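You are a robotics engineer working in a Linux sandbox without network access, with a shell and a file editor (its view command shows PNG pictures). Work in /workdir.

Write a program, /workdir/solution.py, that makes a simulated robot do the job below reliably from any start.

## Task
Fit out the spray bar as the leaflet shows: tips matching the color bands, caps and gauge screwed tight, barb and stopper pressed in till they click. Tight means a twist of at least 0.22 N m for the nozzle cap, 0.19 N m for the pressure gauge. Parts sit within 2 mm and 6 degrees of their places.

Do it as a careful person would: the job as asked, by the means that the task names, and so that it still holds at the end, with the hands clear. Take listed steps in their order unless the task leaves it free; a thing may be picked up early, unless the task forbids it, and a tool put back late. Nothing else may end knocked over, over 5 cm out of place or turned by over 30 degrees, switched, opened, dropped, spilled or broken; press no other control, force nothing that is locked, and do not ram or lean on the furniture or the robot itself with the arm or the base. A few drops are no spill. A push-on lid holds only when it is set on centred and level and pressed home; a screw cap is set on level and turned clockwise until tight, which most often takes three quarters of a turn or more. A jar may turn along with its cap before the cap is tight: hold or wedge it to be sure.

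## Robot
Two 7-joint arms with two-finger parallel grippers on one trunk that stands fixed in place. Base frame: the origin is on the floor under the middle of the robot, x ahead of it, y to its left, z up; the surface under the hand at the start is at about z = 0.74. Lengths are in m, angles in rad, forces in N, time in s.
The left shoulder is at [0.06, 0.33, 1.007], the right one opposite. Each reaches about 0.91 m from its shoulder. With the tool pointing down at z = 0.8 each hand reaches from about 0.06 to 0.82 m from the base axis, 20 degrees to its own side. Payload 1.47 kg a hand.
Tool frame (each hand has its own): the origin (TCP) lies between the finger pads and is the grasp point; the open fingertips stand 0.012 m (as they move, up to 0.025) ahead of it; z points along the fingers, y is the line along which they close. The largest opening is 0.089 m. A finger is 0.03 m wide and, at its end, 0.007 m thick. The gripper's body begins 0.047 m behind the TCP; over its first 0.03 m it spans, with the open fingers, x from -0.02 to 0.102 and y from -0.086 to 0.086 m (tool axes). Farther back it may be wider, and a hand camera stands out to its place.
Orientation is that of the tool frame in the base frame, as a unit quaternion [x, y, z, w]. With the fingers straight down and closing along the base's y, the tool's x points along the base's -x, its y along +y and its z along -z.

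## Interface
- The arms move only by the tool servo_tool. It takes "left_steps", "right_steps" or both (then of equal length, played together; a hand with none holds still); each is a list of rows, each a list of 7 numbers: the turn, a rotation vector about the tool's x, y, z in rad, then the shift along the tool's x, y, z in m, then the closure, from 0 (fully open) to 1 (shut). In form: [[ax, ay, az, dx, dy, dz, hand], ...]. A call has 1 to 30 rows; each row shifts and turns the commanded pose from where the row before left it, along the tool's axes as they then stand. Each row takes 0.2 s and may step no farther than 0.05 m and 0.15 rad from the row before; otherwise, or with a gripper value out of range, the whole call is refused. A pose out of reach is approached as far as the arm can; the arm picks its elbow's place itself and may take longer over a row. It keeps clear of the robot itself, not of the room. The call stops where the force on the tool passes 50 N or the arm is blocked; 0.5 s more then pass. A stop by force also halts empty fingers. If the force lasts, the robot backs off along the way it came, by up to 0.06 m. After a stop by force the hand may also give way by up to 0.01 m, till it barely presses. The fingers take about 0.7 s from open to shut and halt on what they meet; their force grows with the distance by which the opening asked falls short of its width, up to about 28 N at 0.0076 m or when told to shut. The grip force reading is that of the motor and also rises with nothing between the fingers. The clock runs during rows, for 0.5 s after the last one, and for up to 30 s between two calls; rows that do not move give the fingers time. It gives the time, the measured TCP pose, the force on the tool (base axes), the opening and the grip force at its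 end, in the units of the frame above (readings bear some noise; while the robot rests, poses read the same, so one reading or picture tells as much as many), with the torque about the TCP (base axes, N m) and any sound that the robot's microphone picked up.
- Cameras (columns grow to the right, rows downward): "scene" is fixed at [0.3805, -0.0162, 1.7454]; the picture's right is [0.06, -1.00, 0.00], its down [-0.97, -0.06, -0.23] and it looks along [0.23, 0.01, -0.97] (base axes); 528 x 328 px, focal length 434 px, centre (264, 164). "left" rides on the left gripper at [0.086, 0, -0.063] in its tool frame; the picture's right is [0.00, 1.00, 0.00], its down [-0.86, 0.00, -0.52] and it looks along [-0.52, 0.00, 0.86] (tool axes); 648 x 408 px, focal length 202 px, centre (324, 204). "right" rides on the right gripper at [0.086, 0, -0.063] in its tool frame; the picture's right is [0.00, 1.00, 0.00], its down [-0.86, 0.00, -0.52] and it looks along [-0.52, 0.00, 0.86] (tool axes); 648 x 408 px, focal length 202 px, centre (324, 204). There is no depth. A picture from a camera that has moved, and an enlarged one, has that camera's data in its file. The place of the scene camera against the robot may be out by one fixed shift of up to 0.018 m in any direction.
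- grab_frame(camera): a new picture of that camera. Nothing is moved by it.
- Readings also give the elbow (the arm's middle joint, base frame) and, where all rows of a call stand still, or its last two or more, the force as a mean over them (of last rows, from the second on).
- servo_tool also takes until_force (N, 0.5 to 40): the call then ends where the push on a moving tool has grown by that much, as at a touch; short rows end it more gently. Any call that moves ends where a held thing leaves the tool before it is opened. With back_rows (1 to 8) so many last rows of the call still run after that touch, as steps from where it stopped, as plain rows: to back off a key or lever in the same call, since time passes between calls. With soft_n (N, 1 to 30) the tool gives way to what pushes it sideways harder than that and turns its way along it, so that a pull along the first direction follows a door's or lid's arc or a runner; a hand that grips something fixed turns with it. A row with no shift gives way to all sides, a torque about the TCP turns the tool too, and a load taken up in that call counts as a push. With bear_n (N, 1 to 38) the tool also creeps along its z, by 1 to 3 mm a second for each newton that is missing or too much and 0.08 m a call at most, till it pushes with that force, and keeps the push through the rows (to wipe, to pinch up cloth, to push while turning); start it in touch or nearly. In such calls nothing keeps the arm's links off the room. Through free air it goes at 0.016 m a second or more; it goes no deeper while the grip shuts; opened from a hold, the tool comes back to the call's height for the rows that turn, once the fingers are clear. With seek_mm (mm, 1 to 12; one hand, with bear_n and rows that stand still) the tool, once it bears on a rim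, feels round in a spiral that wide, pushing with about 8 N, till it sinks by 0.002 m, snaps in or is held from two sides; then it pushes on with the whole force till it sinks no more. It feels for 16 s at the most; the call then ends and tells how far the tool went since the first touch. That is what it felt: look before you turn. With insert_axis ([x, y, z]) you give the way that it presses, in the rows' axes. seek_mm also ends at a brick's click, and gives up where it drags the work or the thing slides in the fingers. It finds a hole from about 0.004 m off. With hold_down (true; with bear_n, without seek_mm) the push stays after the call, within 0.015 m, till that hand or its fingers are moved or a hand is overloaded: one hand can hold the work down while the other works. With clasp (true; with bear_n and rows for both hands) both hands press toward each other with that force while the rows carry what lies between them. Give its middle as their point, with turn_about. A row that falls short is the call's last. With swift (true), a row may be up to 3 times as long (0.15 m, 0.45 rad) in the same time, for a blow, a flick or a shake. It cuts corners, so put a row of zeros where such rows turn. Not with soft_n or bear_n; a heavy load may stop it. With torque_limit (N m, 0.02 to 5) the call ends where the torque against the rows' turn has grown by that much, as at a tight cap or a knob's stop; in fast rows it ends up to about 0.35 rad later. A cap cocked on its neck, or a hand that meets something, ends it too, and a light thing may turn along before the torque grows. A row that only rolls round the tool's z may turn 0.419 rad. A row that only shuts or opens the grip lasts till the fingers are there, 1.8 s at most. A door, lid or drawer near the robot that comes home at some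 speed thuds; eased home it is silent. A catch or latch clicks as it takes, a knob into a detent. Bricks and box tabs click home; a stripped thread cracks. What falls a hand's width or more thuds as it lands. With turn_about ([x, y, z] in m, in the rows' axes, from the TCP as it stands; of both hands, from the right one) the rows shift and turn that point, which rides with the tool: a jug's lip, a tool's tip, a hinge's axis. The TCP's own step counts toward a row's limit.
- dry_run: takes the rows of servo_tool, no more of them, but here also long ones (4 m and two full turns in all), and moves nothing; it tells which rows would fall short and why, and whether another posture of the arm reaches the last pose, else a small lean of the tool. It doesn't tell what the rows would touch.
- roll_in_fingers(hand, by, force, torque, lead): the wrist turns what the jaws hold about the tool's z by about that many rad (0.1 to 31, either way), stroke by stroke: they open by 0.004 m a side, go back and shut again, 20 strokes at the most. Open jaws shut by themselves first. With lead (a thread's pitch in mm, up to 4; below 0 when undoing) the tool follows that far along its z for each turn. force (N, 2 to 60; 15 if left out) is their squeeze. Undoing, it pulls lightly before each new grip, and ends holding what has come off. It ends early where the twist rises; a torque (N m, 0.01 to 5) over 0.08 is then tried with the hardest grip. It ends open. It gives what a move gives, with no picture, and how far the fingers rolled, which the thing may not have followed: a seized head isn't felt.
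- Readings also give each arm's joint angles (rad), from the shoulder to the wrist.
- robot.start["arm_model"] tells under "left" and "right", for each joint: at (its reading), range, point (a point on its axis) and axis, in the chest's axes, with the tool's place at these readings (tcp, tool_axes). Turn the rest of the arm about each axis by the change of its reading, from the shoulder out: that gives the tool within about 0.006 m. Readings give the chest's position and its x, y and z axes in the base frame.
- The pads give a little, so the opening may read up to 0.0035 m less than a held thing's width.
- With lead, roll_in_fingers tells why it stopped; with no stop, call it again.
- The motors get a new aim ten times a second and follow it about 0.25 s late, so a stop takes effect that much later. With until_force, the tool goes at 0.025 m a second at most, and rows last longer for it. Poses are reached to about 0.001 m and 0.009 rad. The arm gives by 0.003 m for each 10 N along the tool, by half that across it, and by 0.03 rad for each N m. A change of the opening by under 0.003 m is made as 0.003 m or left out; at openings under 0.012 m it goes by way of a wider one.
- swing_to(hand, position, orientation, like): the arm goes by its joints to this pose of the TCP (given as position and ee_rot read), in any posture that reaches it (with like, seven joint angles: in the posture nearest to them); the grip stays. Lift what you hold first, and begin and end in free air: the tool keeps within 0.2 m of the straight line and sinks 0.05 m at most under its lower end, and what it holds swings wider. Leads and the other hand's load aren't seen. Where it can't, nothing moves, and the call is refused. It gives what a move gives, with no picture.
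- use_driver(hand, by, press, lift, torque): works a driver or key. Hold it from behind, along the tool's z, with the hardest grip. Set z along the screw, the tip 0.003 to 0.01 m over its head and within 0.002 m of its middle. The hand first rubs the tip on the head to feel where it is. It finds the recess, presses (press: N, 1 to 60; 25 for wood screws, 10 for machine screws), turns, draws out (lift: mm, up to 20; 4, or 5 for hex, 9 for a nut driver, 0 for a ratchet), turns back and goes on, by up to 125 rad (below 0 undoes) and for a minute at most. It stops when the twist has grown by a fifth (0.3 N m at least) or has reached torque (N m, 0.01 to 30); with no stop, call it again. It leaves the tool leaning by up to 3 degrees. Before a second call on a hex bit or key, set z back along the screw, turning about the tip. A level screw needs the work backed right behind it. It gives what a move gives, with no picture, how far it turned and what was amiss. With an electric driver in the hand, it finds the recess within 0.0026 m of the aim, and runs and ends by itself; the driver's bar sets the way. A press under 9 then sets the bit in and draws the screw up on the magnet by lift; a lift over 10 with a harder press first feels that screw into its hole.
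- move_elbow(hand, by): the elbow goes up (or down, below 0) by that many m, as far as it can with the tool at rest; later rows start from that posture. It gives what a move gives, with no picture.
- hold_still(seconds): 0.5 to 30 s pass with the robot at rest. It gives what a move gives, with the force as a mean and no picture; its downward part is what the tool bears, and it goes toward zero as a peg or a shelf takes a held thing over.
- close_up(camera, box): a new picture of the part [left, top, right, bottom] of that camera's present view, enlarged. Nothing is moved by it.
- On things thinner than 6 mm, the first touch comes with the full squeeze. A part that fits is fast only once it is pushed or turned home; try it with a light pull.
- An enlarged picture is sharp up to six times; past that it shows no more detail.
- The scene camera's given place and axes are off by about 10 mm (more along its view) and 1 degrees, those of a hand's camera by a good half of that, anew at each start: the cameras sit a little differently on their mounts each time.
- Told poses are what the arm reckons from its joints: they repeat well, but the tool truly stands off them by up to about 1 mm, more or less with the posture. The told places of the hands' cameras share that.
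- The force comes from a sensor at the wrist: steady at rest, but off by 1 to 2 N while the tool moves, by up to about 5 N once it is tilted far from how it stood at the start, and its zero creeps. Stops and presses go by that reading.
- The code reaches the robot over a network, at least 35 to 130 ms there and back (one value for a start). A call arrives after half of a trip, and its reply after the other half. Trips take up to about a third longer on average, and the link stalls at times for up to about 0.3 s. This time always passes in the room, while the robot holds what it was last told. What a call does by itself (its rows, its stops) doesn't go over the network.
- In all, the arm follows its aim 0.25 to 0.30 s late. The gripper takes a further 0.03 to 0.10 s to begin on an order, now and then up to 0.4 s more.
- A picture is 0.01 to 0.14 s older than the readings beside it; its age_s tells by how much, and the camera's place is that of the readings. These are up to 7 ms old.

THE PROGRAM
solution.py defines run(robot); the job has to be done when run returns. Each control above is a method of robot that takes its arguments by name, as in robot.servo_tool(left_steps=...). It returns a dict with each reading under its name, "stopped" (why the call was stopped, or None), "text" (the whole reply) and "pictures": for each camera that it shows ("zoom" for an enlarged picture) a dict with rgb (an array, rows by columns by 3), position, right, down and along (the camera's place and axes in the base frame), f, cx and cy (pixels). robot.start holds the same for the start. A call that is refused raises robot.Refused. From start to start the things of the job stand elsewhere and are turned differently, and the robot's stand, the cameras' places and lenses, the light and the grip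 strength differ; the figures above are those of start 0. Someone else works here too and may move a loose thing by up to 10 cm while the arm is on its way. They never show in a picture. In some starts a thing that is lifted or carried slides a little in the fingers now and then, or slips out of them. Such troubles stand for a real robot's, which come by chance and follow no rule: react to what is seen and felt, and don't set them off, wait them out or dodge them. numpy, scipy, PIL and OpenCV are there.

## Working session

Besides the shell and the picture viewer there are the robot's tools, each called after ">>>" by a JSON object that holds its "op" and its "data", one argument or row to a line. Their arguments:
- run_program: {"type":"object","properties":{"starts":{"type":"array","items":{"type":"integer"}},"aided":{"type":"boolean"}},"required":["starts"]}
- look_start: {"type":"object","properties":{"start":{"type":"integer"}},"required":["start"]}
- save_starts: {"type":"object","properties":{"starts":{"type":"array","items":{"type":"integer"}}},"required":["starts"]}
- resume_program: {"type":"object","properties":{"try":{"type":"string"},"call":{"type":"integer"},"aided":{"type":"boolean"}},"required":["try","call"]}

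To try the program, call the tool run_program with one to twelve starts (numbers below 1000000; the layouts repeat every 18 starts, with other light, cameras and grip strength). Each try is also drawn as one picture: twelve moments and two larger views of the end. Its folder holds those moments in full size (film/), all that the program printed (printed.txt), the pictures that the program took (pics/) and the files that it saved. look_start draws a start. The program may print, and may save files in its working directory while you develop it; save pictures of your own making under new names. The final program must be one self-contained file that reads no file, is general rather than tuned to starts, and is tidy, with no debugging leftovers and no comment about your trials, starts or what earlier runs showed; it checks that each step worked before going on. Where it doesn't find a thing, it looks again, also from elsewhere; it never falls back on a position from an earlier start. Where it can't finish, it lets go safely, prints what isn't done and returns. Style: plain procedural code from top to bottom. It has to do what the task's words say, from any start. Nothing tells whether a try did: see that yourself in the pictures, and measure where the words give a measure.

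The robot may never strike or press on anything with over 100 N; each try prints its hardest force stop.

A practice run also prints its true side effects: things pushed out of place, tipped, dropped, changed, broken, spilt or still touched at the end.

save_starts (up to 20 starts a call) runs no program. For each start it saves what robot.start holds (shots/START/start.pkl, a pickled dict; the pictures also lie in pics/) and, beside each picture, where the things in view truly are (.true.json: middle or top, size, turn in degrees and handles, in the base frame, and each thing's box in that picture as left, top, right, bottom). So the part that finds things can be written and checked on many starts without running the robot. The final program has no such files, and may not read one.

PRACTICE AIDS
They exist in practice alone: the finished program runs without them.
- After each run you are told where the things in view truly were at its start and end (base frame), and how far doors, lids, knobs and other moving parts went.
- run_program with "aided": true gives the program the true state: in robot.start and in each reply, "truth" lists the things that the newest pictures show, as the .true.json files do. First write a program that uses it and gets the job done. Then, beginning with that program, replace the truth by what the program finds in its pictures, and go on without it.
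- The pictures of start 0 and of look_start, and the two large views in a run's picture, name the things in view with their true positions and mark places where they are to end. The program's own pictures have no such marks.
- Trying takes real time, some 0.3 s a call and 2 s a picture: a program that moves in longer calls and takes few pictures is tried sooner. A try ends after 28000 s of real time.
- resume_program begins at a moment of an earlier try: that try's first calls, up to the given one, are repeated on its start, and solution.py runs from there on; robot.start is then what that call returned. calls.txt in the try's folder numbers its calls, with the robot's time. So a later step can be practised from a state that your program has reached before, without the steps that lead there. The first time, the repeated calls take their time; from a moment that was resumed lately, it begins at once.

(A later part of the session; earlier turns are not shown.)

```bash
cd /workdir; cat dev/src/c_plan.py dev/src/d_look.py
```

```text
# ---------------------------------------------------------------- choosing how to take and place a part

# Per kind, in mm: how deep its foot ends under the port's rim, and how far over its foot the fingers
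# must stay to let it in.
SEATS = {"strainer": (33.3, 17), "gasket": (6.7, -1), "tip": (2.7, 5.5), "cap": (12.5, 1), "gauge": (10, 16),
         "barb": (14, 15), "stopper": (12.5, 7)}
# Per kind: the tilts at which it may be let go on the table, each with the tilt that it then takes.
RELEASES = {"strainer": ((0, 0), (83, 83)), "gasket": ((0, 0), (30, 0)), "tip": ((0, 0), (28, 0), (101, 101)),
            "cap": ((0, 0), (35, 0), (90, 90)), "gauge": ((0, 0), (50, 50), (90, 90)), "barb": ((0, 0), (97, 97)),
            "stopper": ((0, 0), (90, 90))}
SCREWED = ("cap", "gauge")
JAW_ROOM = 6 * MM
MARGINS = (0, 2, 4, 7)
HEADINGS = np.arange(-180, 180, 10) * DEG


def seat_of(kind):
    return np.array(SEATS[kind.split()[-1]]) * MM


def grips_for(kind):
    """The sound ways to hold a kind of part between the pads.

    Each has the tool's lean while the part is upright, the part's foot in the tool frame, the width
    held, how well the pads cover it, and the height of the fingers' lowest corner over the foot.
    """
    known = world.setdefault("grips", {})
    if kind not in known:
        pieces = [(np.abs(piece[:, 0]).max(), piece[:, 2].min(), piece[:, 2].max())
                  for piece in KINDS[kind][1] + KINDS[kind][2]]
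        grid = np.meshgrid(np.arange(-180, 180, 5) * DEG, np.arange(-28, 29, 2) * MM, np.arange(-45.5, 50) * MM)
        lean, ahead, lowest = (values.reshape(-1, 1) for values in grid)
        high = lowest + finger_drop(lean, fingertip(2 * radius_of(kind)))
        width, cover, tip = np.zeros((3, len(lean)))

        def depth(s, h, end):
            x, z = (s - ahead) * np.cos(lean) + (h - high) * np.sin(lean), (s - ahead) * np.sin(lean) - (h - high) * np.cos(lean)
            return np.minimum(0.015 - np.abs(x), np.minimum(end - 0.001 - z, z - end + 0.037))

        for radius, bottom, top in sorted(pieces, key=lambda piece: (piece[0], piece[2] - piece[1])):
            end = fingertip(2 * radius)
            section = np.meshgrid(np.linspace(-radius, radius, 7), (bottom, top))
            touched = (depth(section[0].ravel(), section[1].ravel(), end) > -1.5 * MM).any(1)
            held = np.clip(depth(0, np.linspace(bottom, top, 7)[1:-1], end) / min(3 * MM, 0.3 * (top - bottom) + 1e-9), 0, 1).mean(1)
            touched |= held > 0
            width[touched], tip[touched] = 2 * radius, end
            cover[touched] = held[touched] * (top - bottom > 2.5 * MM)
        lean, ahead, high = lean[:, 0], ahead[:, 0], high[:, 0]
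        foot = np.column_stack([-ahead * np.cos(lean) - high * np.sin(lean), 0 * lean, high * np.cos(lean) - ahead * np.sin(lean)])
        grips = {"lean": lean, "foot": foot, "width": width, "cover": cover, "tip": tip, "ahead": ahead,
                 "lowest": high - finger_drop(lean, tip)}
        known[kind] = {name: values[cover > 0.2] for name, values in grips.items()}
    return known[kind]


def finger_drop(lean, tip):
    """How far the fingers' lowest corner lies under the TCP."""
    return (tip - 0.5 * MM) * np.cos(lean) + 15.5 * MM * np.abs(np.sin(lean))


def skin(piece, spacing):
    """Points all over a box."""
    low, high = piece.min(0), piece.max(0)
    points = np.stack(np.meshgrid(*[np.linspace(a, b, int((b - a) / spacing) + 2) for a, b in zip(low, high)]), -1).reshape(-1, 3)
    return points[(np.isclose(points, low) | np.isclose(points, high)).any(1)]


def gripper_points(width):
    """Points on the fingers, shut on that width and opened, and points on the rest of the hand."""
    known = world.setdefault("skins", {})
    if width not in known:
        opened = gripper_pieces(width + JAW_ROOM)
        known[width] = (np.concatenate([skin(piece, 0.004) for piece in opened[:4] + gripper_pieces(width)[:2]]),
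                        np.concatenate([skin(piece, 0.012) for piece in opened[4:]]))
    return known[width]


def obstacles(without):
    """The pieces of all that stands on the table, but for one loose part or one port's neck."""
    things = [thing for thing in world["racks"] + world["parts"] if thing is not without]
    pieces = [piece for thing in things for piece in solid(thing)]
    pieces += [piece for peg in pegs() if without is None or across(peg["foot"], without["foot"]) > 3 * MM for piece in placed(peg, PEG)]
    fitted = [piece for piece in fitted_pieces()
              if without is None or "holds" not in without or across(piece.mean(0), without["foot"]) > 0.01 or piece[:, 2].max() < TABLE + 0.05]
    return pieces + fitted + world["leaflet"]


def height_maps(centre, pieces):
    """Heights around a place in cells of 1 mm, once for each of the margins."""
    corner = centre[:2] - 0.35
    heights = np.full((700, 700), TABLE, np.float32)
    for piece in sorted(pieces, key=lambda piece: piece[:, 2].max()):
        cells = np.round((piece[:, 1::-1] - corner[::-1]) / MM).astype(np.int32)
        cv2.fillConvexPoly(heights, cv2.convexHull(cells), float(piece[:, 2].max()))
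    discs = [cv2.getStructuringElement(cv2.MORPH_ELLIPSE, (2 * margin + 1,) * 2) for margin in MARGINS]
    return corner, [cv2.dilate(heights, disc) for disc in discs]


def room_under(maps, margin, points):
    """For each set of points, the least height by which they clear what is under them."""
    corner, layers = maps
    cells = np.clip(np.round((points[..., :2] - corner) / MM).astype(int), 0, 699)
    return (points[..., 2] - layers[margin][cells[..., 0], cells[..., 1]]).min(-1)


def stances(thing):
    """The headings from which a thing can be held, each with the difference from its upright lean."""
    axis = thing["axes"][:, 2]
    tilt, heading = np.arccos(np.clip(axis[2], -1, 1)), np.arctan2(axis[1], axis[0])
    if abs(axis[2]) > 0.995:
        return HEADINGS, np.full(len(HEADINGS), -tilt)
    return np.array([heading, heading + np.pi]), np.array([-tilt, tilt])


def can_stand(thing, grips, floor):
    """Which grips leave the tool at a workable lean with the fingers over the floor."""
    good = np.zeros(len(grips["lean"]), bool)
    for offset in set(stances(thing)[1]):
        lean = wrap(grips["lean"] + offset)
        height = thing["foot"][2] - grips["foot"][:, 0] * np.sin(lean) + grips["foot"][:, 2] * np.cos(lean)
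        good |= (lean > -38 * DEG) & (lean < 68 * DEG) & (height - finger_drop(lean, grips["tip"]) > floor + 0.3 * MM)
    return good


def pose_costs(places, headings, leans, width, maps):
    """For each hand, what speaks against gripping something that wide in each of these tool poses."""
    axes = np.array([tool_axes(heading, lean) for heading, lean in zip(headings, leans)])
    fingers, body = (places[:, None] + points @ axes.transpose(0, 2, 1) for points in gripper_points(width))
    tight = [room_under(maps, margin, fingers) < 0.2 * MM for margin in range(4)]
    cost = (np.select(tight, [1e3, 5.0, 2.0, 0.7], 0.0) + np.interp(room_under(maps, 3, body), (0.002, 0.003, 0.012), (3, 1.5, 0))
            + 1e3 * ((room_under(maps, 2, body) < 0.002) | (leans < -38 * DEG) | (leans > 68 * DEG)))
    costs = {}
    for hand in SIDE:
        wrists = wrist_places(hand, places, axes)
        under_wrist = wrists[:, None] + np.r_[RING[::3] * 0.04 - UP * 0.05, [-UP * 0.065]]
        far_out = np.abs(wrists[:, 1]) > np.maximum(0.53, np.abs(places[:, 1]) + 0.05)
        askew = np.abs(wrap(headings - outward(hand, places.mean(0))))
        costs[hand] = (cost + np.interp(stretch(hand, places, axes), (0.22, 0.24, 0.33, 0.4, 0.6, 0.637, 0.638), (1e3, 3, 1.2, 0, 0, 1.5, 1e3))
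                       + 1e3 * (far_out | (room_under(maps, 3, under_wrist) < 0.008))
                       + 0.5 * askew + 2.0 * np.maximum(leans, 0) * np.sin(np.minimum(askew, np.pi / 2)) ** 2 * (leans > 0.6))
        for place, heading, lean in arms[hand]["failed"]:
            costs[hand] += 2.0 * ((np.linalg.norm(places - place, axis=1) < 0.02)
                                  & (np.abs(wrap(headings - heading)) + np.abs(leans - lean) < 16 * DEG))
    return costs


def stance_costs(thing, grip, maps):
    """The tool poses that hold a thing with that grip, and their costs."""
    headings, offsets = stances(thing)
    leans = wrap(grip["lean"] + offsets)
    places = thing["foot"] - np.array([tool_axes(heading, lean) for heading, lean in zip(headings, leans)]) @ grip["foot"]
    return list(zip(places, headings, leans)), pose_costs(places, headings, leans, grip["width"], maps)


def stroke_around(costs, best):
    """How many heading steps are free on either side of the best one, up to 60 degrees."""
    return [next(step for step in range(1, 8) if step == 7 or costs[(best + way * step) % len(costs)] > 5) - 1 for way in (1, -1)]


def plan_move(part, goal, port=None, hands=tuple(SIDE)):
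    """The best hand, grip and tool poses to bring a part to a goal pose, or None."""
    kind = part["kind"]
    grips = grips_for(kind)
    depth, least = seat_of(kind)
    usable = can_stand(part, grips, floor_at(middle(part))) & can_stand(goal, grips, TABLE)
    base = 4 * (1 - grips["cover"]) + np.abs(grips["ahead"]) / 0.03
    if port:
        usable &= (grips["lowest"] >= least) & (grips["lean"] > -1 * DEG)
        base = base + np.abs(grips["lean"] - 32 * DEG) / (20 * DEG) + (grips["lowest"] - least) / 0.02 * (kind not in ("strainer", "gasket"))
        base = base + np.maximum(0, least + 0.003 - grips["lowest"]) / 0.003 * (kind == "strainer")
    else:
        base = base + np.abs(wrap(grips["lean"] + stances(part)[1][0])) / (90 * DEG)
    here, there = height_maps(part["foot"], obstacles(part)), height_maps(goal["foot"], obstacles(port or part))
    best, tried = {"cost": 15.0}, set()
    for index in np.flatnonzero(usable)[np.argsort(base[usable])]:
        grip = {name: values[index] for name, values in grips.items()}
        alike = (grip["lean"], round(grip["ahead"] / (0.004 if grip["cover"] > 0.6 else 0.002)), round(grip["lowest"] / 0.003))
        if base[index] >= best["cost"] or len(tried) > 900:
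            break
        if alike in tried:
            continue
        tried.add(alike)
        picks, pick_costs = stance_costs(part, grip, here)
        if min(pick_costs[hand].min() for hand in hands) + base[index] >= best["cost"]:
            continue
        sunk = 0 if not port else depth if kind in SCREWED else min(depth, grip["lowest"] - 0.001)
        puts, put_costs = stance_costs(dict(goal, foot=goal["foot"] - UP * sunk), grip, there)
        for hand in hands:
            pick, put = pick_costs[hand].argmin(), put_costs[hand].argmin()
            cost = base[index] + pick_costs[hand][pick] + put_costs[hand][put] + 0.5 * (hand != world["at work"])
            stroke = stroke_around(put_costs[hand], put) if port and kind in SCREWED else (6, 6)
            cost += np.interp(sum(stroke), (3, 4, 10), (1e3, 2, 0))
            if cost < best["cost"]:
                best = {"cost": cost, "hand": hand, "grip": grip, "pick": picks[pick], "put": puts[put],
                        "stroke": (puts[put][1] + stroke[0] * 10 * DEG, puts[put][1] - stroke[1] * 10 * DEG)}
    return best if "hand" in best else None


def plan_fitting(part, port):
    return plan_move(part, {"kind": part["kind"], "foot": port["foot"], "axes": np.eye(3)}, port)


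def free_spots():
    """Three places on the bare table that both hands reach easily, the best first."""
    corner, layers = height_maps(np.array([0.5, 0.0]), obstacles(None))
    room = cv2.distanceTransform((layers[0] < TABLE + MM).astype(np.uint8), cv2.DIST_L2, 5) * MM
    spots = []
    for spot in np.mgrid[0.44:0.63:0.01, -0.26:0.27:0.01].reshape(2, -1).T:
        row, column = ((spot - corner) / MM).astype(int)
        spots.append((min(room[row, column], 0.08) - 0.15 * across(spot, (0.53, 0)), spot))
    kept = []
    for _, spot in sorted(spots, key=lambda entry: -entry[0]):
        if len(kept) < 3 and all(across(spot, other) > 0.08 for other in kept):
            kept.append(spot)
    return kept


def rests_at(spot, kind):
    """Poses in which a part can be let go on a spot of the table, each with the pose in which it comes to rest."""
    for tilts in RELEASES[kind.split()[-1]]:
        for heading in np.array([0, 35, -35, 180, 145, -145]) * DEG if tilts[0] else (0,):
            poses = [resting(kind, tilt * DEG, heading, TABLE) for tilt in tilts]
            yield [dict(pose, foot=pose["foot"] + np.r_[spot - middle(pose)[:2], 0]) for pose in poses]


def plan_relay(part, port):
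    """The best move to a free spot from which the part can be brought to its port, or None."""
    plans = []
    for spot in free_spots():
        for release, rest in rests_at(spot, part["kind"]):
            first = plan_move(part, release)
            if first:
                second = plan_fitting(rest, port)
                further = 15 + 5 * (abs(rest["axes"][2, 2] - part["axes"][2, 2]) < 0.1)
                plans.append(dict(first, rest=rest, cost=first["cost"] + (second["cost"] if second else further)))
                if plans[-1]["cost"] < 4:
                    return plans[-1]
        if any(plan["cost"] < 8 for plan in plans):
            break
    return min(plans, key=lambda plan: plan["cost"], default=None)


def plan_tamping(port, top):
    """The hand and the pose that put the edge of the shut fingertips on a port's middle, that high over its rim."""
    headings, leans = (values.ravel() for values in np.meshgrid(HEADINGS[9:28], np.arange(30, 61, 5) * DEG))
    edge = (-14.5 * MM, 0, fingertip(0) - MM)
    places = port["foot"] + UP * top - np.array([tool_axes(*turn) @ edge for turn in zip(headings, leans)])
    costs = pose_costs(places, headings, leans, 0.0, height_maps(port["foot"], obstacles(port)))
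    for hand in SIDE:
        costs[hand] += (leans - 30 * DEG) / (20 * DEG) + (hand != world["at work"]) + 0.6 * np.abs(wrap(headings - aim(world["at work"])[1]))
    hand = min(SIDE, key=lambda hand: costs[hand].min())
    best = costs[hand].argmin()
    return hand, (places[best], headings[best], leans[best])


def plan_pinch(part):
    """For a crowded part: any hold across its middle by which it can be carried to a free spot, or None."""
    centre, points, floor = middle(part), np.concatenate(solid(part)), floor_at(middle(part))
    here, spot = height_maps(centre, obstacles(part)), np.r_[free_spots()[0], centre[2] + TABLE - floor]
    grid = np.meshgrid(np.arange(-30, 61, 5) * DEG, np.arange(-12, 13, 3) * MM, np.arange(2, 21, 3) * MM)
    leans, sideways, back = (values.ravel() for values in grid)
    best = {"cost": 14.0}
    for heading in np.arange(-90, 91, 10) * DEG:
        spread = (points - centre) @ level(heading + np.pi / 2)
        width = round(np.ptp(spread), 3)
        tip = fingertip(width)
        pinched = centre + level(heading + np.pi / 2) * (spread.max() + spread.min()) / 2
        places = pinched - np.array([tool_axes(heading, lean) @ (x, 0, tip - z) for lean, x, z in zip(leans, sideways, back)])
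        over = places[:, 2] - finger_drop(leans, tip) > floor + 0.5 * MM
        if not over.any():
            continue
        edge = np.minimum(0.015 - np.abs(sideways), back)[over]
        costs = pose_costs(places[over], np.full(over.sum(), heading), leans[over], width, here)
        for hand in SIDE:
            cost = costs[hand] + np.interp(edge, (0.002, 0.008), (4, 0)) + np.abs(leans[over]) + width / 0.04
            if cost.min() < best["cost"]:
                index = np.flatnonzero(over)[cost.argmin()]
                best = {"cost": cost.min(), "hand": hand, "pick": (places[index], heading, leans[index]),
                        "grip": {"width": width, "tip": tip, "loose": True}}
    if "hand" not in best:
        return None
    turn = np.clip(wrap(2 * (outward(best["hand"], spot) - stances(part)[0][0])) / 2, -1.2, 1.2) * (len(stances(part)[0]) == 2)
    put = orbit((best["pick"][0] + spot - centre, *best["pick"][1:]), spot, turn)
    spin = Rotation.from_rotvec(UP * turn).as_matrix()
    return dict(best, put=put, rest=dict(part, foot=spot + spin @ (part["foot"] - centre), axes=spin @ part["axes"]))


# ---------------------------------------------------------------- looking around

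SURVEYS = ((0, 0), (-0.06, 0.07), (0.04, -0.08))


def put_to_work(hand):
    """One hand works at a time; the other waits at its side of the table."""
    if world["at work"] != hand:
        park(OTHER[hand])
        world["at work"] = hand
    for lean in (31 * DEG, 40 * DEG, 22 * DEG):
        if arms[hand]["calibrated"]:
            return
        travel(hand, (np.array([0.5 + lean / 10, 0.42 * SIDE[hand], 1.02]), 0.0, lean))
        arms[hand]["calibrated"] = calibrate(hand)


def look_down(hand, spot, height, heading, zoom, shift=(0, 0)):
    """A picture of a spot of the table from that high over it, or over a place beside it."""
    put_to_work(hand)
    eye = np.r_[spot[:2] + shift, TABLE + height]
    for lean in np.array([14, 22, 30]) * DEG + 0.6 * np.arctan(max(0, -shift[0]) / height):
        axes = tool_axes(heading, lean)
        pose = (eye - axes @ CAMERA_PLACE, heading, lean)
        if stretch(hand, pose[0], axes) < 0.63:
            break
    travel(hand, within_reach(hand, pose))
    return view_of(hand, np.r_[spot[:2], TABLE], zoom)


def survey(shift):
    """Pictures of the whole table."""
    spots = {"left": [(0.46, 0.3), (0.74, 0.3)], "right": [(0.46, -0.3), (0.74, -0.3), (0.74, 0.0), (0.46, 0.0)]}
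    return [look_down(hand, np.array(spot), 0.38, 0.0, 1.7, shift)
            for hand in (world["at work"], OTHER[world["at work"]]) for spot in spots[hand]]


def take_in_the_table():
    """Find the leaflet, the racks, the bar and the loose parts."""
    for shift in SURVEYS:
        views = survey(shift)
        stands = find_stands(views)
        if stands:
            front = look_down(world["at work"], stands[0], 0.3, 0.0, 1.7, (-0.2, shift[1]))
            found = find_ports(views + [front], *stands)
            world.update(leaflet=find_leaflet(views), racks=[])
            world["racks"] = find_racks(views)
            if found:
                world["bar"], world["ports"] = found
                world["parts"] = find_parts(views + [front])
                if pegs():
                    return
    if "bar" not in world:
        raise Trouble("the bar and its colour bands were not found")


def look_again(shift, spot):
    """Find the racks and the loose parts anew, with one more view of a spot."""
    views = [look_down(world["at work"], spot, 0.27, outward(world["at work"], spot), 1.7, shift)] + survey(shift)
    racks = find_racks(views)
    world["racks"] = racks + [rack for rack in world["racks"] if rack["kind"] not in [new["kind"] for new in racks]]
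    world["parts"] = find_parts(views)


def look_closely(hand, part):
    """Bring what is known of a part and its neighbours up to date, by two views from close by."""
    spot = middle(part)
    aside = np.array([-0.05 * (spot[0] < world["bar"]["foot"][0]), 0.07 * SIDE[hand] * np.sign(0.3 - abs(spot[1]))])
    views = [look_down(hand, spot, 0.25, outward(hand, spot), 2.3, shift) for shift in (aside, (0, 0))]
    seen = [dict(new, close=across(middle(new), spot) < 0.1 and in_plain_sight(views[1], new) or overlap(new, part))
            for new in find_parts(views)]
    world["parts"] = seen + [old for old in world["parts"] if old is not part and not in_plain_sight(views[1], old)
                             and not any(overlap(old, new) for new in seen)]
    note("close", [(new["kind"], round(new["agreed"], 2)) for new in seen if across(middle(new), spot) < 0.015])
```

```bash
cd /workdir; cat dev/src/e_job.py; cat dev/src/z_log.py
```

```text
# ---------------------------------------------------------------- taking and carrying

def in_the_hand(hand):
    """The held part's pose in the room."""
    (place, axes), held = tool_pose(hand), arms[hand]["held"]
    return {"kind": held["kind"], "foot": place + axes @ held["foot"], "axes": axes @ held["axes"]}


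def against_the_hand(hand, part):
    """A part's pose in the tool frame."""
    place, axes = tool_pose(hand)
    return {"kind": part["kind"], "foot": (part["foot"] - place) @ axes, "axes": axes.T @ part["axes"]}


def holding(hand):
    held = arms[hand]["held"]
    return held is not None and held["width"] - 2.2 * MM < opening(hand) < held["width"] + 4 * MM


def jaw_gap(hand):
    return round(opening(hand) if arms[hand]["held"] else FULL_OPEN * (1 - arms[hand]["closure"]), 3)


def load(hand):
    """The pieces of the held part in the tool frame."""
    return solid(arms[hand]["held"]) if arms[hand]["held"] else []


def clear_heights(hand, poses, margin, room):
    """For each pose, the height of the tool at which the hand and its load clear what stands under them."""
    points = np.concatenate(list(gripper_points(jaw_gap(hand))) + load(hand))
    maps = height_maps((poses[0][0] + poses[-1][0]) / 2, obstacles(None))
    return np.array([place[2] + room - room_under(maps, margin, place + points @ tool_axes(heading, lean).T)
                     for place, heading, lean in poses])


def in_the_clear(hand, start, end):
    """Both poses, raised to one height at which the hand and its load clear all between them."""
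    height = max(start[0][2], end[0][2], *clear_heights(hand, [start] + leg(start, end, 0.008), 2, 4 * MM))
    return [raised(pose, height - pose[0][2]) for pose in (start, end)]


def skim(hand, end, further):
    """Move over to a pose, or to the place above it, as low as is safe; returns whether the arm could."""
    poses = [aim(hand)] + [within_reach(hand, step) for step in leg(aim(hand), end, 0.018, 0.08)[:-1]] + [end]
    least = [TABLE + 0.03 + finger_drop(lean, 0.025) for _, _, lean in poses]
    heights = maximum_filter1d(np.maximum(least, clear_heights(hand, poses, 3, 0.012)), 5)
    heights[[0, -1]] = np.maximum(heights[[0, -1]], (poses[0][0][2], end[0][2]))
    apart = np.abs(np.subtract.outer(range(len(poses)), range(len(poses))))
    heights = (heights - 0.02 * apart).max(1)
    poses = [raised(pose, height - pose[0][2]) for pose, height in zip(poses, heights)]
    return in_reach(hand, poses, further) and go_along(hand, poses)


def stand_back(hand, pose, target, size):
    """The pose drawn back so that the camera sees a target past the fingers, from as straight above as it can."""
    place, heading, lean = pose
    axes, ahead = tool_axes(heading, lean), level(heading)
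    eye, near = place + axes @ CAMERA_PLACE, place + np.concatenate(gripper_pieces(jaw_gap(hand))[:2] + load(hand)) @ axes.T
    drop = eye[2] - target[2]
    shadows = eye + (near - eye) * drop / np.maximum(0.02, eye[2] - near[:, 2:])
    wanted = max((shadows @ ahead).max() + size, eye @ ahead - drop * np.tan(max(0, 6 * DEG - lean)))
    return within_reach(hand, (place - ahead * min(0.1, wanted - target @ ahead), heading, lean))


def come_down(hand, pose, *further):
    """Go to a pose in free air, the last part straight down and ready for a touch; loads are carried low.

    The arm has to arrive in a posture from which it reaches the further poses too.
    """
    low = arms[hand]["held"] or across(aim(hand)[0], pose[0]) < 0.12 and not twisted(hand)
    if not (low and skim(hand, unwound(hand, pose), (pose, *further))):
        travel(hand, pose, (pose, *further))
    if not in_reach(hand, [pose], further):
        swing_toward(hand, unwound(hand, pose))
        travel(hand, pose)
    if lower_to(hand, pose[0][2], 6.0, 0):
        raise Trouble("the %s hand met something on its way down" % hand)


def grasp(part, plan):
    """Look at a part once more from close by, and shut the fingers on it as planned."""
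    hand, grip, kind = plan["hand"], plan["grip"], part["kind"]
    arms[hand]["closure"] = 1 - (grip["width"] + JAW_ROOM) / FULL_OPEN
    pick = unwound(hand, plan["pick"])
    corner, size = pick[0][2] - finger_drop(pick[2], grip["tip"]), np.ptp(np.concatenate(solid(part))[:, :2], axis=0).max()
    above = raised(pick, max(0.02, TABLE + 0.045 - corner))
    lookout = stand_back(hand, (*above[:2], max(above[2], -10 * DEG)), middle(part), size / 2 + 4 * MM)
    lookout, above = in_the_clear(hand, lookout, above)
    come_down(hand, lookout, above, pick)
    seen = fit(view_of(hand, middle(part), 3 if size > 0.025 else 4.5), part, ON_A_FLOOR, (4, 2, 1, 0.6))
    note("hover", kind, (middle(seen) - middle(part)) / MM, seen["match"])
    if seen["match"] < 0.3 or across(middle(seen), middle(part)) > 5 * MM:
        raise Trouble("the %s is not where it was seen" % kind)
    turn = wrap(stances(seen)[0][0] - stances(part)[0][0])
    pick = orbit((pick[0] + seen["foot"] - part["foot"], *pick[1:]), seen["foot"], turn)
    settle(hand, raised(pick, above[0][2] - pick[0][2]), 0.6 * MM, 3)
    on_the_floor = corner < floor_at(middle(part)) + MM and kind == "gasket"
    touched = lower_to(hand, pick[0][2] - 4 * MM * on_the_floor, 4.0, 4 * MM + 4 * MM * on_the_floor)
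    note("down", touched, (tool_pose(hand)[0] - pick[0]) / MM, reading(hand, "wrist_force"))
    if touched and tool_pose(hand)[0][2] > pick[0][2] + 2 * MM:
        raise Trouble("the fingers met something beside the " + kind)
    if not touched and not on_the_floor:
        settle(hand, pick, 0.7 * MM, 3)
    width = set_jaws(hand, grip["width"] - 4.5 * MM if kind == "gasket" else 0)
    note("shut", width / MM, reading(hand, "grasp_force"), reading(hand, "wrist_force"))
    if not (0.4 * grip["width"] if "loose" in grip else grip["width"] - 2.5 * MM) < width < grip["width"] + 2.5 * MM:
        raise Trouble("the jaws did not shut on the " + kind)
    held = against_the_hand(hand, seen)
    if "loose" not in grip:
        axis = unit(held["axes"][:, 2] * (1, 0, 1))
        held.update(foot=held["foot"] * (1, 0, 1), axes=np.column_stack([np.cross((0, 1, 0), axis), (0, 1, 0), axis]))
    arms[hand]["held"] = dict(held, width=width)


def pick_up(part, plan):
    """Grip a part and lift it; a stance that fails is shunned from then on."""
    hand = plan["hand"]
    put_to_work(hand)
    try:
        grasp(part, plan)
        world["parts"] = [other for other in world["parts"] if other is not part]
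        glide(hand, raised(aim(hand), 0.02), stride=0.005)
        if not holding(hand):
            raise Trouble("the %s did not come up with the fingers" % part["kind"])
    except Trouble:
        arms[hand]["failed"].append(plan["pick"])
        part["close"] = False
        raise


def see_held(hand):
    """Measure how the part lies in the fingers; its height and tilt change only if it has clearly slid."""
    part, (_, heading, _) = in_the_hand(hand), aim(hand)
    size = radius_of(part["kind"])
    view = view_of(hand, middle(part), 2.5 if size > 0.0125 else 3.5 if size > 0.01 else 5)
    sideways = level(heading + np.pi / 2)
    flat = [shift(level(heading), 0.004), shift(sideways, 0.002)]
    still = fit(view, part, flat, (3, 1.5, 0.8, 0.4))
    slid = fit(view, part, flat + [shift(UP, 0.005), twist(sideways, 8 * DEG)], (5, 3, 1.5, 0.8, 0.4))
    tilt = (slid["axes"][:, 2] - part["axes"][:, 2]) @ level(heading)
    note("held", part["kind"], ((still["foot"] - part["foot"]) @ tool_axes(heading, 0) / MM)[:2], still["match"], "slid", (slid["foot"] - part["foot"]) @ tool_axes(heading, 0) * (1, 1, -1) / MM, np.degrees(tilt), slid["match"], opening(hand) / MM)
    clearly = abs(slid["foot"][2] - part["foot"][2]) > 4.5 * MM or abs(tilt) > 8 * DEG
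    seen = slid if clearly and slid["match"] > still["match"] + 0.1 else still
    if not holding(hand):
        raise Trouble("the %s has slipped out" % part["kind"])
    if seen["match"] > 0.4:
        arms[hand]["held"].update(against_the_hand(hand, seen))
    return seen["match"] > 0.4


def upright_over(hand, foot, heading):
    """The tool pose that holds the part upright with its foot at that place."""
    held = arms[hand]["held"]
    lean = np.arctan2(held["axes"][0, 2], -held["axes"][2, 2])
    return foot - tool_axes(heading, lean) @ held["foot"], heading, lean


def let_go(hand):
    set_jaws(hand, min(FULL_OPEN, opening(hand) + JAW_ROOM))
    arms[hand]["held"] = None
    clear = raised(aim(hand), 0.03)
    if follow(hand, leg(aim(hand), clear, 0.008)):
        glide(hand, clear)


def set_down(hand, rest, put):
    """Leave the held part on the table, to be looked at anew."""
    come_down(hand, raised(put, 0.025), put)
    if rest["axes"][2, 2] > 0.99 and rest["kind"] in ("strainer", "gauge", "barb", "stopper") and put[2] > -15 * DEG:
        see_held(hand)
        glide(hand, upright_over(hand, in_the_hand(hand)["foot"], aim(hand)[1]))
    lower_to(hand, aim(hand)[0][2] - (np.concatenate(solid(in_the_hand(hand)))[:, 2].min() - TABLE) - 6 * MM, 3.0, 12 * MM)
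    note("set", (in_the_hand(hand)["foot"] - rest["foot"]) / MM, reading(hand, "wrist_force"))
    world["parts"].append(dict(rest, agreed=1.0, close=False))
    let_go(hand)


# ---------------------------------------------------------------- putting parts into ports

def see_port(view, port):
    """Find a port's bore, darker or more coloured than its rim, or the tip in it; the known bar is moved to match."""
    rim = covered(view, placed(port, [drum(0, 0, 13)])) & ~covered(view, placed(port, [drum(0, 0, 9.5)]))
    off = tones(view) - np.median(tones(view)[rim], 0)
    view["bore"] = view["bore", ] = (np.hypot(off[..., 0], off[..., 1]) - off[..., 2] - 0.05) / 0.5
    mark = port["holds"][2] if len(port["holds"]) > 2 else port
    tries = [fit(view, dict(mark, foot=mark["foot"] + start), ON_A_FLOOR[:2], (2.5, 1.5, 0.8, 0.4))
             for start in np.r_[RING[:1] * 0, RING[::6] * 2.5 * MM]]
    seen = max(tries, key=lambda seen: seen["match"])
    moved = seen["foot"] - mark["foot"]
    note("port", mark["kind"], (moved / MM)[:2], seen["match"])
    if seen["match"] > 0.45:
        for thing in [world["bar"]] + world["ports"] + [part for other in world["ports"] for part in other["holds"]]:
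            thing["foot"] = thing["foot"] + moved


def present(hand, port, plan):
    """Hold the part next to its port, measure both from the one pose, and bring it over the port."""
    over = UP * (0.022 if arms[hand]["held"]["kind"] == "cap" else 0.008)
    pose = unwound(hand, upright_over(hand, port["foot"] + over, plan["put"][1]))
    lookout, above = in_the_clear(hand, stand_back(hand, pose, port["foot"], 14 * MM), pose)
    ends = plan["stroke"][::-1] if arms[hand]["held"]["kind"] in SCREWED else ()
    come_down(hand, lookout, above, plan["put"], *(orbit(plan["put"], port["foot"], end - plan["put"][1]) for end in ends))
    if not see_held(hand) and port["kind"] == "nozzle":
        raise Trouble("the %s sits askew in the fingers" % arms[hand]["held"]["kind"])
    see_port(view_of(hand, port["foot"], 6), port)
    pose = upright_over(hand, port["foot"] + over, aim(hand)[1])
    if abs(pose[2] - lookout[2]) > 12 * DEG:
        raise Trouble("the %s has turned in the fingers" % arms[hand]["held"]["kind"])
    glide(hand, raised(pose, max(0, above[0][2] - pose[0][2])))
    settle(hand, pose)


def depth_in(hand, port):
    return port["foot"][2] - in_the_hand(hand)["foot"][2]


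def finger_room(hand, port):
    """How far the fingers' lowest corner is over a port's rim."""
    return tool_pose(hand)[0][2] - finger_drop(aim(hand)[2], fingertip(opening(hand))) - port["foot"][2]


def feed(hand, port, enough, depth, force):
    """Lower the held part into the port; where it stops short of deep enough, press and then feel round for the way in."""
    start, kind = aim(hand), arms[hand]["held"]["kind"]
    for offset in np.r_[RING[:1] * 0, RING[::12] * 3 * MM]:
        if offset.any():
            glide(hand, raised(aim(hand), 3 * MM))
            settle(hand, (np.r_[(start[0] + offset)[:2], aim(hand)[0][2]], *start[1:]), 0.6 * MM, 1)
        touched = lower_to(hand, aim(hand)[0][2] - depth + depth_in(hand, port), 4.0, depth + 4 * MM)
        note("feed", offset[:2] / MM, touched, depth_in(hand, port) / MM, finger_room(hand, port) / MM, (in_the_hand(hand)["foot"] - port["foot"])[:2] / MM, reading(hand, "wrist_force"))
        for attempt in range(4):
            before = depth_in(hand, port)
            if not holding(hand):
                raise Trouble("the %s has slipped out" % kind)
            if before > enough:
                return
            press(hand, force, 1.4, **({"seek_mm": 4} if attempt else {}))
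            note("sought", depth_in(hand, port) / MM, finger_room(hand, port) / MM, (in_the_hand(hand)["foot"] - port["foot"])[:2] / MM)
            if attempt and depth_in(hand, port) < min(enough, before + MM):
                break
    raise Trouble("the %s does not go into its port" % kind)


def put_in(hand, port):
    """Put the held part into its port as far as the fingers allow, and let it go."""
    kind = arms[hand]["held"]["kind"]
    depth, room = seat_of(kind)[0], finger_room(hand, port) + depth_in(hand, port)
    if kind == "strainer":
        feed(hand, port, min(15 * MM, room - 3 * MM), min(depth, room) - 1.5 * MM, 8.0)
    elif kind == "gasket":
        feed(hand, port, room - 2.5 * MM, room + 3 * MM, 8.0)
    elif port["kind"] == "nozzle":
        feed(hand, port, depth - 0.9 * MM, depth + 4 * MM, 12.0)
    else:
        feed(hand, port, 5 * MM, depth, 10.0)
    let_go(hand)


def seated(port, kind):
    return {"kind": kind, "foot": port["foot"] - UP * seat_of(kind)[0], "axes": np.eye(3)}


def top_of(kind):
    """How far a seated part stands over its port's rim."""
    return max(piece[:, 2].max() for piece in KINDS[kind][1] + KINDS[kind][2]) - seat_of(kind)[0]


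def look_into(port, kind):
    """The part as a look from straight above shows it upright in its port, or None."""
    top = port["foot"] + UP * max(0, top_of(kind))
    hand, pose = plan_tamping(port, top[2] - port["foot"][2] + 0.018)
    put_to_work(hand)
    arms[hand]["closure"] = 0.75
    come_down(hand, in_the_clear(hand, stand_back(hand, pose, top, radius_of(kind) + 4 * MM), pose)[0])
    view, part = view_of(hand, top, 6 if radius_of(kind) < 0.015 else 4), seated(port, kind)
    seen = fit(view, part, [shift((1, 0, 0), 0.002), shift((0, 1, 0), 0.002), shift(UP, 0.002)], (3, 2, 1, 0.6, 0.4))
    note("sits", kind, (seen["foot"] - part["foot"]) / MM, seen["match"])
    return seen if seen["match"] > 0.4 and across(seen["foot"], part["foot"]) < 3 * MM else None


def tamp(port, kind, force, aside=0.0):
    """Press on a part in its port with the edge of the shut fingertips; returns how far over its seat it stays."""
    hand, pose = plan_tamping(port, top_of(kind))
    put_to_work(hand)
    pose = unwound(hand, (pose[0] + level(pose[1]) * aside, *pose[1:]))
    above = raised(pose, 0.012 - min(0, top_of(kind)))
    come_down(hand, above, pose)
    set_jaws(hand, 0)
    settle(hand, above, 0.6 * MM, 2)
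    lower_to(hand, pose[0][2] - 3 * MM, 4.0, 10 * MM)
    first = tool_pose(hand)[0][2] - pose[0][2]
    over = press(hand, force, 2.4, soft_n=3.0) - pose[0][2]
    note("tamp", first / MM, over / MM, (tool_pose(hand)[0] - pose[0])[:2] / MM, np.degrees(pose[1:]), world["heard"])
    glide(hand, raised(aim(hand), 0.015))
    return over


def press_home(port, kind):
    """Seat a gasket, or press the barb or the stopper till it clicks."""
    for force, aside in ((25.0, 0), (38.0, 0), (38.0, 2.5 * MM), (38.0, -2.5 * MM)):
        over = tamp(port, kind, force, aside)
        if "snap" in world["heard"] or kind == "gasket" and over < 1.2 * MM:
            return
    raise Trouble("the %s does not go home" % kind)


# ---------------------------------------------------------------- screwing

PITCH = 1.45 * MM / (2 * np.pi)
# Per kind: the twist to reach, in N m, and the least turn after which it may come.
THREADS = {"cap": (0.33, 250 * DEG), "gauge": (0.3, 800 * DEG)}


def twist_on(hand, port):
    """The torque about a port's axis that the wrist reads, counterclockwise from above."""
    lever = tool_pose(hand)[0] - port["foot"]
    return (reading(hand, "wrist_torque") + np.cross(lever, reading(hand, "wrist_force")))[2]


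def as_measured(hand):
    """The pose in which the tool stands, and so the one in which it pushes least."""
    place, axes = tool_pose(hand)
    return place, aim(hand)[1] + wrap(np.arctan2(axes[0, 1], -axes[1, 1]) - aim(hand)[1]), aim(hand)[2]


def turn_clockwise(hand, port, angle, press):
    """Swing the tool about a port's axis, following the thread; returns whether the twist rose on the way."""
    start = raised(as_measured(hand), -press)
    turns = -np.linspace(0, angle, int(angle / 0.1) + 2)[1:]
    poses = [raised(orbit(start, port["foot"], turn), turn * PITCH) for turn in turns]
    return any(follow(hand, poses[first:first + 7], free=False, torque_limit=0.2) for first in range(0, len(poses), 7))


def pull_tight(hand, port, wanted):
    """Turn on in small steps while the twist rises, till it is the wanted one; returns whether it got there."""
    slack, twists = twist_on(hand, port), []
    for step in range(14):
        follow(hand, [orbit(aim(hand), port["foot"], -2 * DEG)] * 2, free=False)
        twist = twist_on(hand, port) - slack
        twists.append(twist)
        if twist > wanted or step > 1 and twist < 0.08:
            break
    note("pull", np.array(twists) * 100)
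    return twist > wanted


def regrip(hand, port, home, heading, turned):
    """Swing the open jaws round the part to that heading and shut them again."""
    pose = raised(orbit(home, port["foot"], heading - home[1]), -turned * PITCH)
    turns = np.linspace(aim(hand)[1] - heading, 0, int(abs(aim(hand)[1] - heading) / 0.12) + 2)[1:]
    follow(hand, [orbit(pose, port["foot"], turn) for turn in turns])
    settle(hand, pose, MM, 1)
    set_jaws(hand, 0)
    if not holding(hand):
        raise Trouble("the %s is no longer on its port" % arms[hand]["held"]["kind"])


def unscrew(hand, port, home, stroke, turned):
    """Turn a part back off its thread; ends holding it."""
    while turned > -0.5:
        set_jaws(hand, arms[hand]["held"]["width"] + 9 * MM)
        regrip(hand, port, home, stroke[1], max(0, turned))
        start, turns = as_measured(hand), np.linspace(0, stroke[0] - stroke[1], 24)[1:]
        follow(hand, [raised(orbit(start, port["foot"], turn), turn * PITCH) for turn in turns], free=False)
        turned -= turns[-1]


def screw_in(hand, port, plan):
    """Set the held cap or gauge on its thread and turn it clockwise, stroke by stroke, till it is tight."""
    kind, width = arms[hand]["held"]["kind"], arms[hand]["held"]["width"]
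    wanted, least_turn = THREADS[kind]
    feed(hand, port, 6 * MM if kind == "cap" else 4 * MM, seat_of(kind)[0] + MM, 10.0)
    home, turned = aim(hand), 0.0
    stroke = np.array(plan["stroke"]) + home[1] - plan["put"][1]
    while turned < least_turn + 4 * np.pi:
        start, tight = aim(hand)[1], False
        while not tight and aim(hand)[1] > stroke[1] + 5 * DEG:
            if turn_clockwise(hand, port, aim(hand)[1] - stroke[1], 2.5 * MM * (turned < np.pi)):
                tight = pull_tight(hand, port, wanted)
        turned += start - aim(hand)[1]
        loaded = twist_on(hand, port)
        force = reading(hand, "wrist_force")
        set_jaws(hand, width + 9 * MM)
        note("turn", np.degrees(turned), (tool_pose(hand)[0] - home[0])[2] / MM, depth_in(hand, port) / MM, force, loaded - twist_on(hand, port), tight, world["heard"])
        if tight and loaded - twist_on(hand, port) > 0.85 * wanted:
            if turned > least_turn:
                return let_go(hand)
            unscrew(hand, port, home, stroke, turned)
            raise Trouble("the %s was cocked on its thread" % kind)
        regrip(hand, port, home, stroke[0], turned)
    raise Trouble("the %s does not get tight" % kind)


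# ---------------------------------------------------------------- the job

def best_plan(kind, port):
    """The known part of that kind that is best taken next, and the plan to fit it or to move it to a better place."""
    wanted = sum(1 for other_kind, other in steps() if other_kind == kind and not is_fitted(kind, other))
    parts = sorted((part for part in world["parts"] if part["kind"] == kind), key=lambda part: -part["agreed"])[:wanted]
    parts.sort(key=lambda part: (middle(part) - port["foot"]) @ (port["foot"] - world["ports"][6]["foot"]), reverse=True)
    choices = []
    for part in parts:
        choices.append((part, plan_fitting(part, port) or {"cost": np.inf}))
        if choices[-1][1]["cost"] < 4:
            break
    part, plan = min(choices, key=lambda choice: choice[1]["cost"], default=(None, {}))
    if part is None or not part.get("close") or plan["cost"] < 4:
        return part, plan
    for part, _ in sorted(choices, key=lambda choice: choice[0] is not part):
        relay = plan_relay(part, port) or plan_pinch(part)
        if relay and relay["cost"] + 0.5 < plan["cost"]:
            return part, relay
        if "hand" in plan:
            break
    return part, plan


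def choose(kind, port):
    """A closely seen part of that kind with its plan, or None after the table has been searched from all sides.

    From afar, parts of one colour may be taken for each other, so these get a close look as well.
    """
    for shift in SURVEYS + (None,):
        for _ in range(8):
            part, plan = best_plan(kind, port)
            if part and part.get("close") and "hand" in plan:
                return part, plan
            doubtful = [other for other in [part] * bool(part) + world["parts"]
                        if not other.get("close") and KINDS[other["kind"]][0] == KINDS[kind][0]]
            if not doubtful:
                break
            look_closely(plan.get("hand", "left" if middle(doubtful[0])[1] > 0 else "right"), doubtful[0])
        note("TROUBLE none", kind, part and middle(part))
        if shift:
            look_again(shift, port["foot"])
    return None


def make_safe():
    """Put down what the hand still holds, or else open it and raise it; returns whether it has put a part down."""
    hand = world["at work"]
    take_stock(hand)
    for spot in free_spots() if holding(hand) else ():
        try:
            glide(hand, raised(aim(hand), 0.02), stride=0.005)
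            part = in_the_hand(hand)
            move = np.r_[spot - middle(part)[:2], TABLE - np.concatenate(solid(part))[:, 2].min()]
            turn = outward(hand, np.r_[spot, 0]) - aim(hand)[1]
            set_down(hand, dict(part, foot=part["foot"] + move), orbit((aim(hand)[0] + move, *aim(hand)[1:]), np.r_[spot, 0], turn))
            return True
        except Trouble as trouble:
            note("TROUBLE safe", trouble)
            take_stock(hand)
            if not holding(hand):
                break
    if holding(hand):
        lower_to(hand, TABLE, 3.0)
    let_go(hand)
    return False


def steps():
    """The kinds of part with their ports, in the leaflet's order."""
    inlet, gauge_port, *nozzles, flush_port = world["ports"]
    return ([("strainer", port) for port in nozzles] + [("gasket", port) for port in nozzles]
            + [(port["band"] + " tip", port) for port in nozzles] + [("cap", port) for port in nozzles]
            + [("gauge", gauge_port), ("barb", inlet), ("stopper", flush_port)])


def is_fitted(kind, port):
    return any(part["kind"] == kind for part in port["holds"])


def bring(kind, port):
    """Take a part of that kind to its port, by way of the table where one grip will not do, and put it in.

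    Returns whether there was such a part to be had.
    """
    for _ in range(5):
        choice = choose(kind, port)
        if not choice:
            return False
        part, plan = choice
        hand = plan["hand"]
        note("PLAN", kind, middle(part)[:2] / MM, round(np.degrees(np.arccos(part["axes"][2, 2].clip(-1, 1)))), "relay" * ("rest" in plan), hand, plan["cost"], np.degrees([plan["pick"][1], plan["pick"][2], plan["put"][1], plan["put"][2]]), plan["grip"].get("lowest", 0) / MM, plan["grip"].get("ahead", 0) / MM, plan["grip"].get("cover", 0.0))
        pick_up(part, plan)
        if "rest" in plan:
            set_down(hand, plan["rest"], unwound(hand, plan["put"]))
            continue
        present(hand, port, plan)
        world["heard"] = ""
        if kind in SCREWED:
            screw_in(hand, port, plan)
        else:
            put_in(hand, port)
        return True
    raise Trouble("the %s cannot be brought into a good pose" % kind)


def recover(kind, port):
    """After a mishap, free the hand and find out where the part is; returns whether it has dropped into its port."""
    spot = tool_pose(world["at work"])[0]
    if make_safe():
        return False
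    seen = look_into(port, kind)
    if not seen:
        look_again(SURVEYS[0], spot)
    elif kind in SCREWED:
        world["parts"].append(dict(seen, foot=port["foot"] - UP * 7 * MM, agreed=2.0, close=True))
    return bool(seen) and kind not in SCREWED


def fit_part(kind, port):
    """Fit one part and check it, trying again after a mishap; returns whether it is fitted."""
    for attempt in range(8):
        try:
            if not (attempt and recover(kind, port) or bring(kind, port)):
                print("No %s was found within reach." % kind)
                return False
            port["holds"].append(seated(port, kind))
            if kind not in SCREWED and not look_into(port, kind):
                raise Trouble("the %s does not sit in its port" % kind)
            if kind in ("gasket", "barb", "stopper"):
                press_home(port, kind)
            return True
        except Trouble as trouble:
            note("TROUBLE", trouble, tool_pose(world["at work"])[0])
            port["holds"] = [part for part in port["holds"] if part["kind"] != kind]
    return False


def begin(robot):
    world.update({"robot": robot, "readings": robot.start, "at work": None, "heard": ""})
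    for hand in SIDE:
        lens = robot.start["pictures"][hand]
        arms[hand] = {"aim": (None, -np.pi * SIDE[hand], 0.0), "closure": 0.0, "held": None, "failed": [],
                      "eye": CAMERA_PLACE, "eye_axes": CAMERA_AXES, "calibrated": False,
                      "lens": {"f": lens["f"], "centre": np.array([lens["cx"], lens["cy"]]), "size": np.array(lens["rgb"].shape[1::-1])}}
        take_stock(hand)
    put_to_work("left")
    take_in_the_table()


def do_the_job():
    """Fit the parts in the leaflet's order, up to the first that cannot be fitted."""
    for kind, port in steps():
        if is_fitted(kind, port):
            continue
        checkpoint(tag=kind)
        if not fit_part(kind, port):
            return


def withdraw():
    """Leave both hands empty and clear of the work."""
    for hand in (world["at work"], OTHER[world["at work"]]):
        for _ in range(2):
            try:
                if arms[hand]["held"]:
                    make_safe()
                park(hand)
                break
            except Trouble:
                take_stock(hand)


def run(robot):
    try:
        begin(robot)
        do_the_job()
    except Trouble as trouble:
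        print("Stopped:", trouble)
    withdraw()
    undone = [kind for kind, port in steps() if not is_fitted(kind, port)] if "ports" in world else ["all parts"]
    print("Not fitted: " + ", ".join(undone) if undone else "All parts are fitted.")


# ================= DEV ONLY =================
import pickle as _pk, time as _time, traceback as _tb, base64 as _b64, zlib as _zl, copy as _cp
_LOG=[]; _VIEWS=[]; _NP=[0]; _NOTES=[]; _CHK={}
def note(*a):
    _NOTES.append(' '.join(str(x) for x in ['%4.0f'%world['readings']['clock'],len(_LOG)]+[(np.round(x,2 if np.ndim(x)==0 else 1)+0.0).tolist() if isinstance(x,(float,np.ndarray,np.floating)) else x for x in a]))
    if a[0]=='TROUBLE': print(_NOTES[-1][:90].replace('TROUBLE ',''))
def checkpoint(**extra):
    _CHK[len(_LOG)]=_pk.dumps(({k:v for k,v in world.items() if k not in('robot','readings','grips','skins')},arms,extra))
def restore(robot):
    w,a,extra=_pk.loads(_zl.decompress(_b64.b64decode(_STATE)))
    world.update(w); arms.update(a); world.update(robot=robot,readings=robot.start)
    return extra
_ask=ask
def ask(control, **a):
    try: r=_ask(control, **a)
    except Exception as e:
        _LOG.append((control,a,{'text':'REFUSED '+str(e),'_pics':{}})); raise
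    rec={k:v for k,v in r.items() if k not in('pictures',)}
    rec['_pics']={c:{k:v for k,v in p.items() if k!='rgb'} for c,p in (r.get('pictures') or {}).items()}
    if rec['_pics']: rec['_n']=_NP[0]; _NP[0]+=1
    _LOG.append((control,a,rec)); return r
_take_view=take_view
def take_view(hand, box):
    v=_take_view(hand, box)
    import sys
    f=sys._getframe(1); names=[]
    while f and len(names)<4: names.append(f.f_code.co_name); f=f.f_back
    v['n']=_NP[0]-1
    _VIEWS.append(dict({k:x for k,x in v.items() if k!='rgb'},call=len(_LOG),stack=names))
    return v
def _dump(robot):
    st={k:v for k,v in robot.start.items() if k!='pictures'}
    st['pictures']={c:{k:v for k,v in p.items() if k!='rgb'} for c,p in (robot.start.get('pictures') or {}).items()}
    _pk.dump(dict(log=_LOG,views=_VIEWS,start=st,notes=_NOTES,arms=arms,chk=_CHK),open('log.pkl','wb')); open('notes.txt','w').write('\n'.join(_NOTES)+'\n')
_run=run
def run(robot):
    try: _run(robot)
    except Exception: _NOTES.append(_tb.format_exc()); print('CRASH',_tb.format_exc()[-100:])
    finally: _dump(robot)
```

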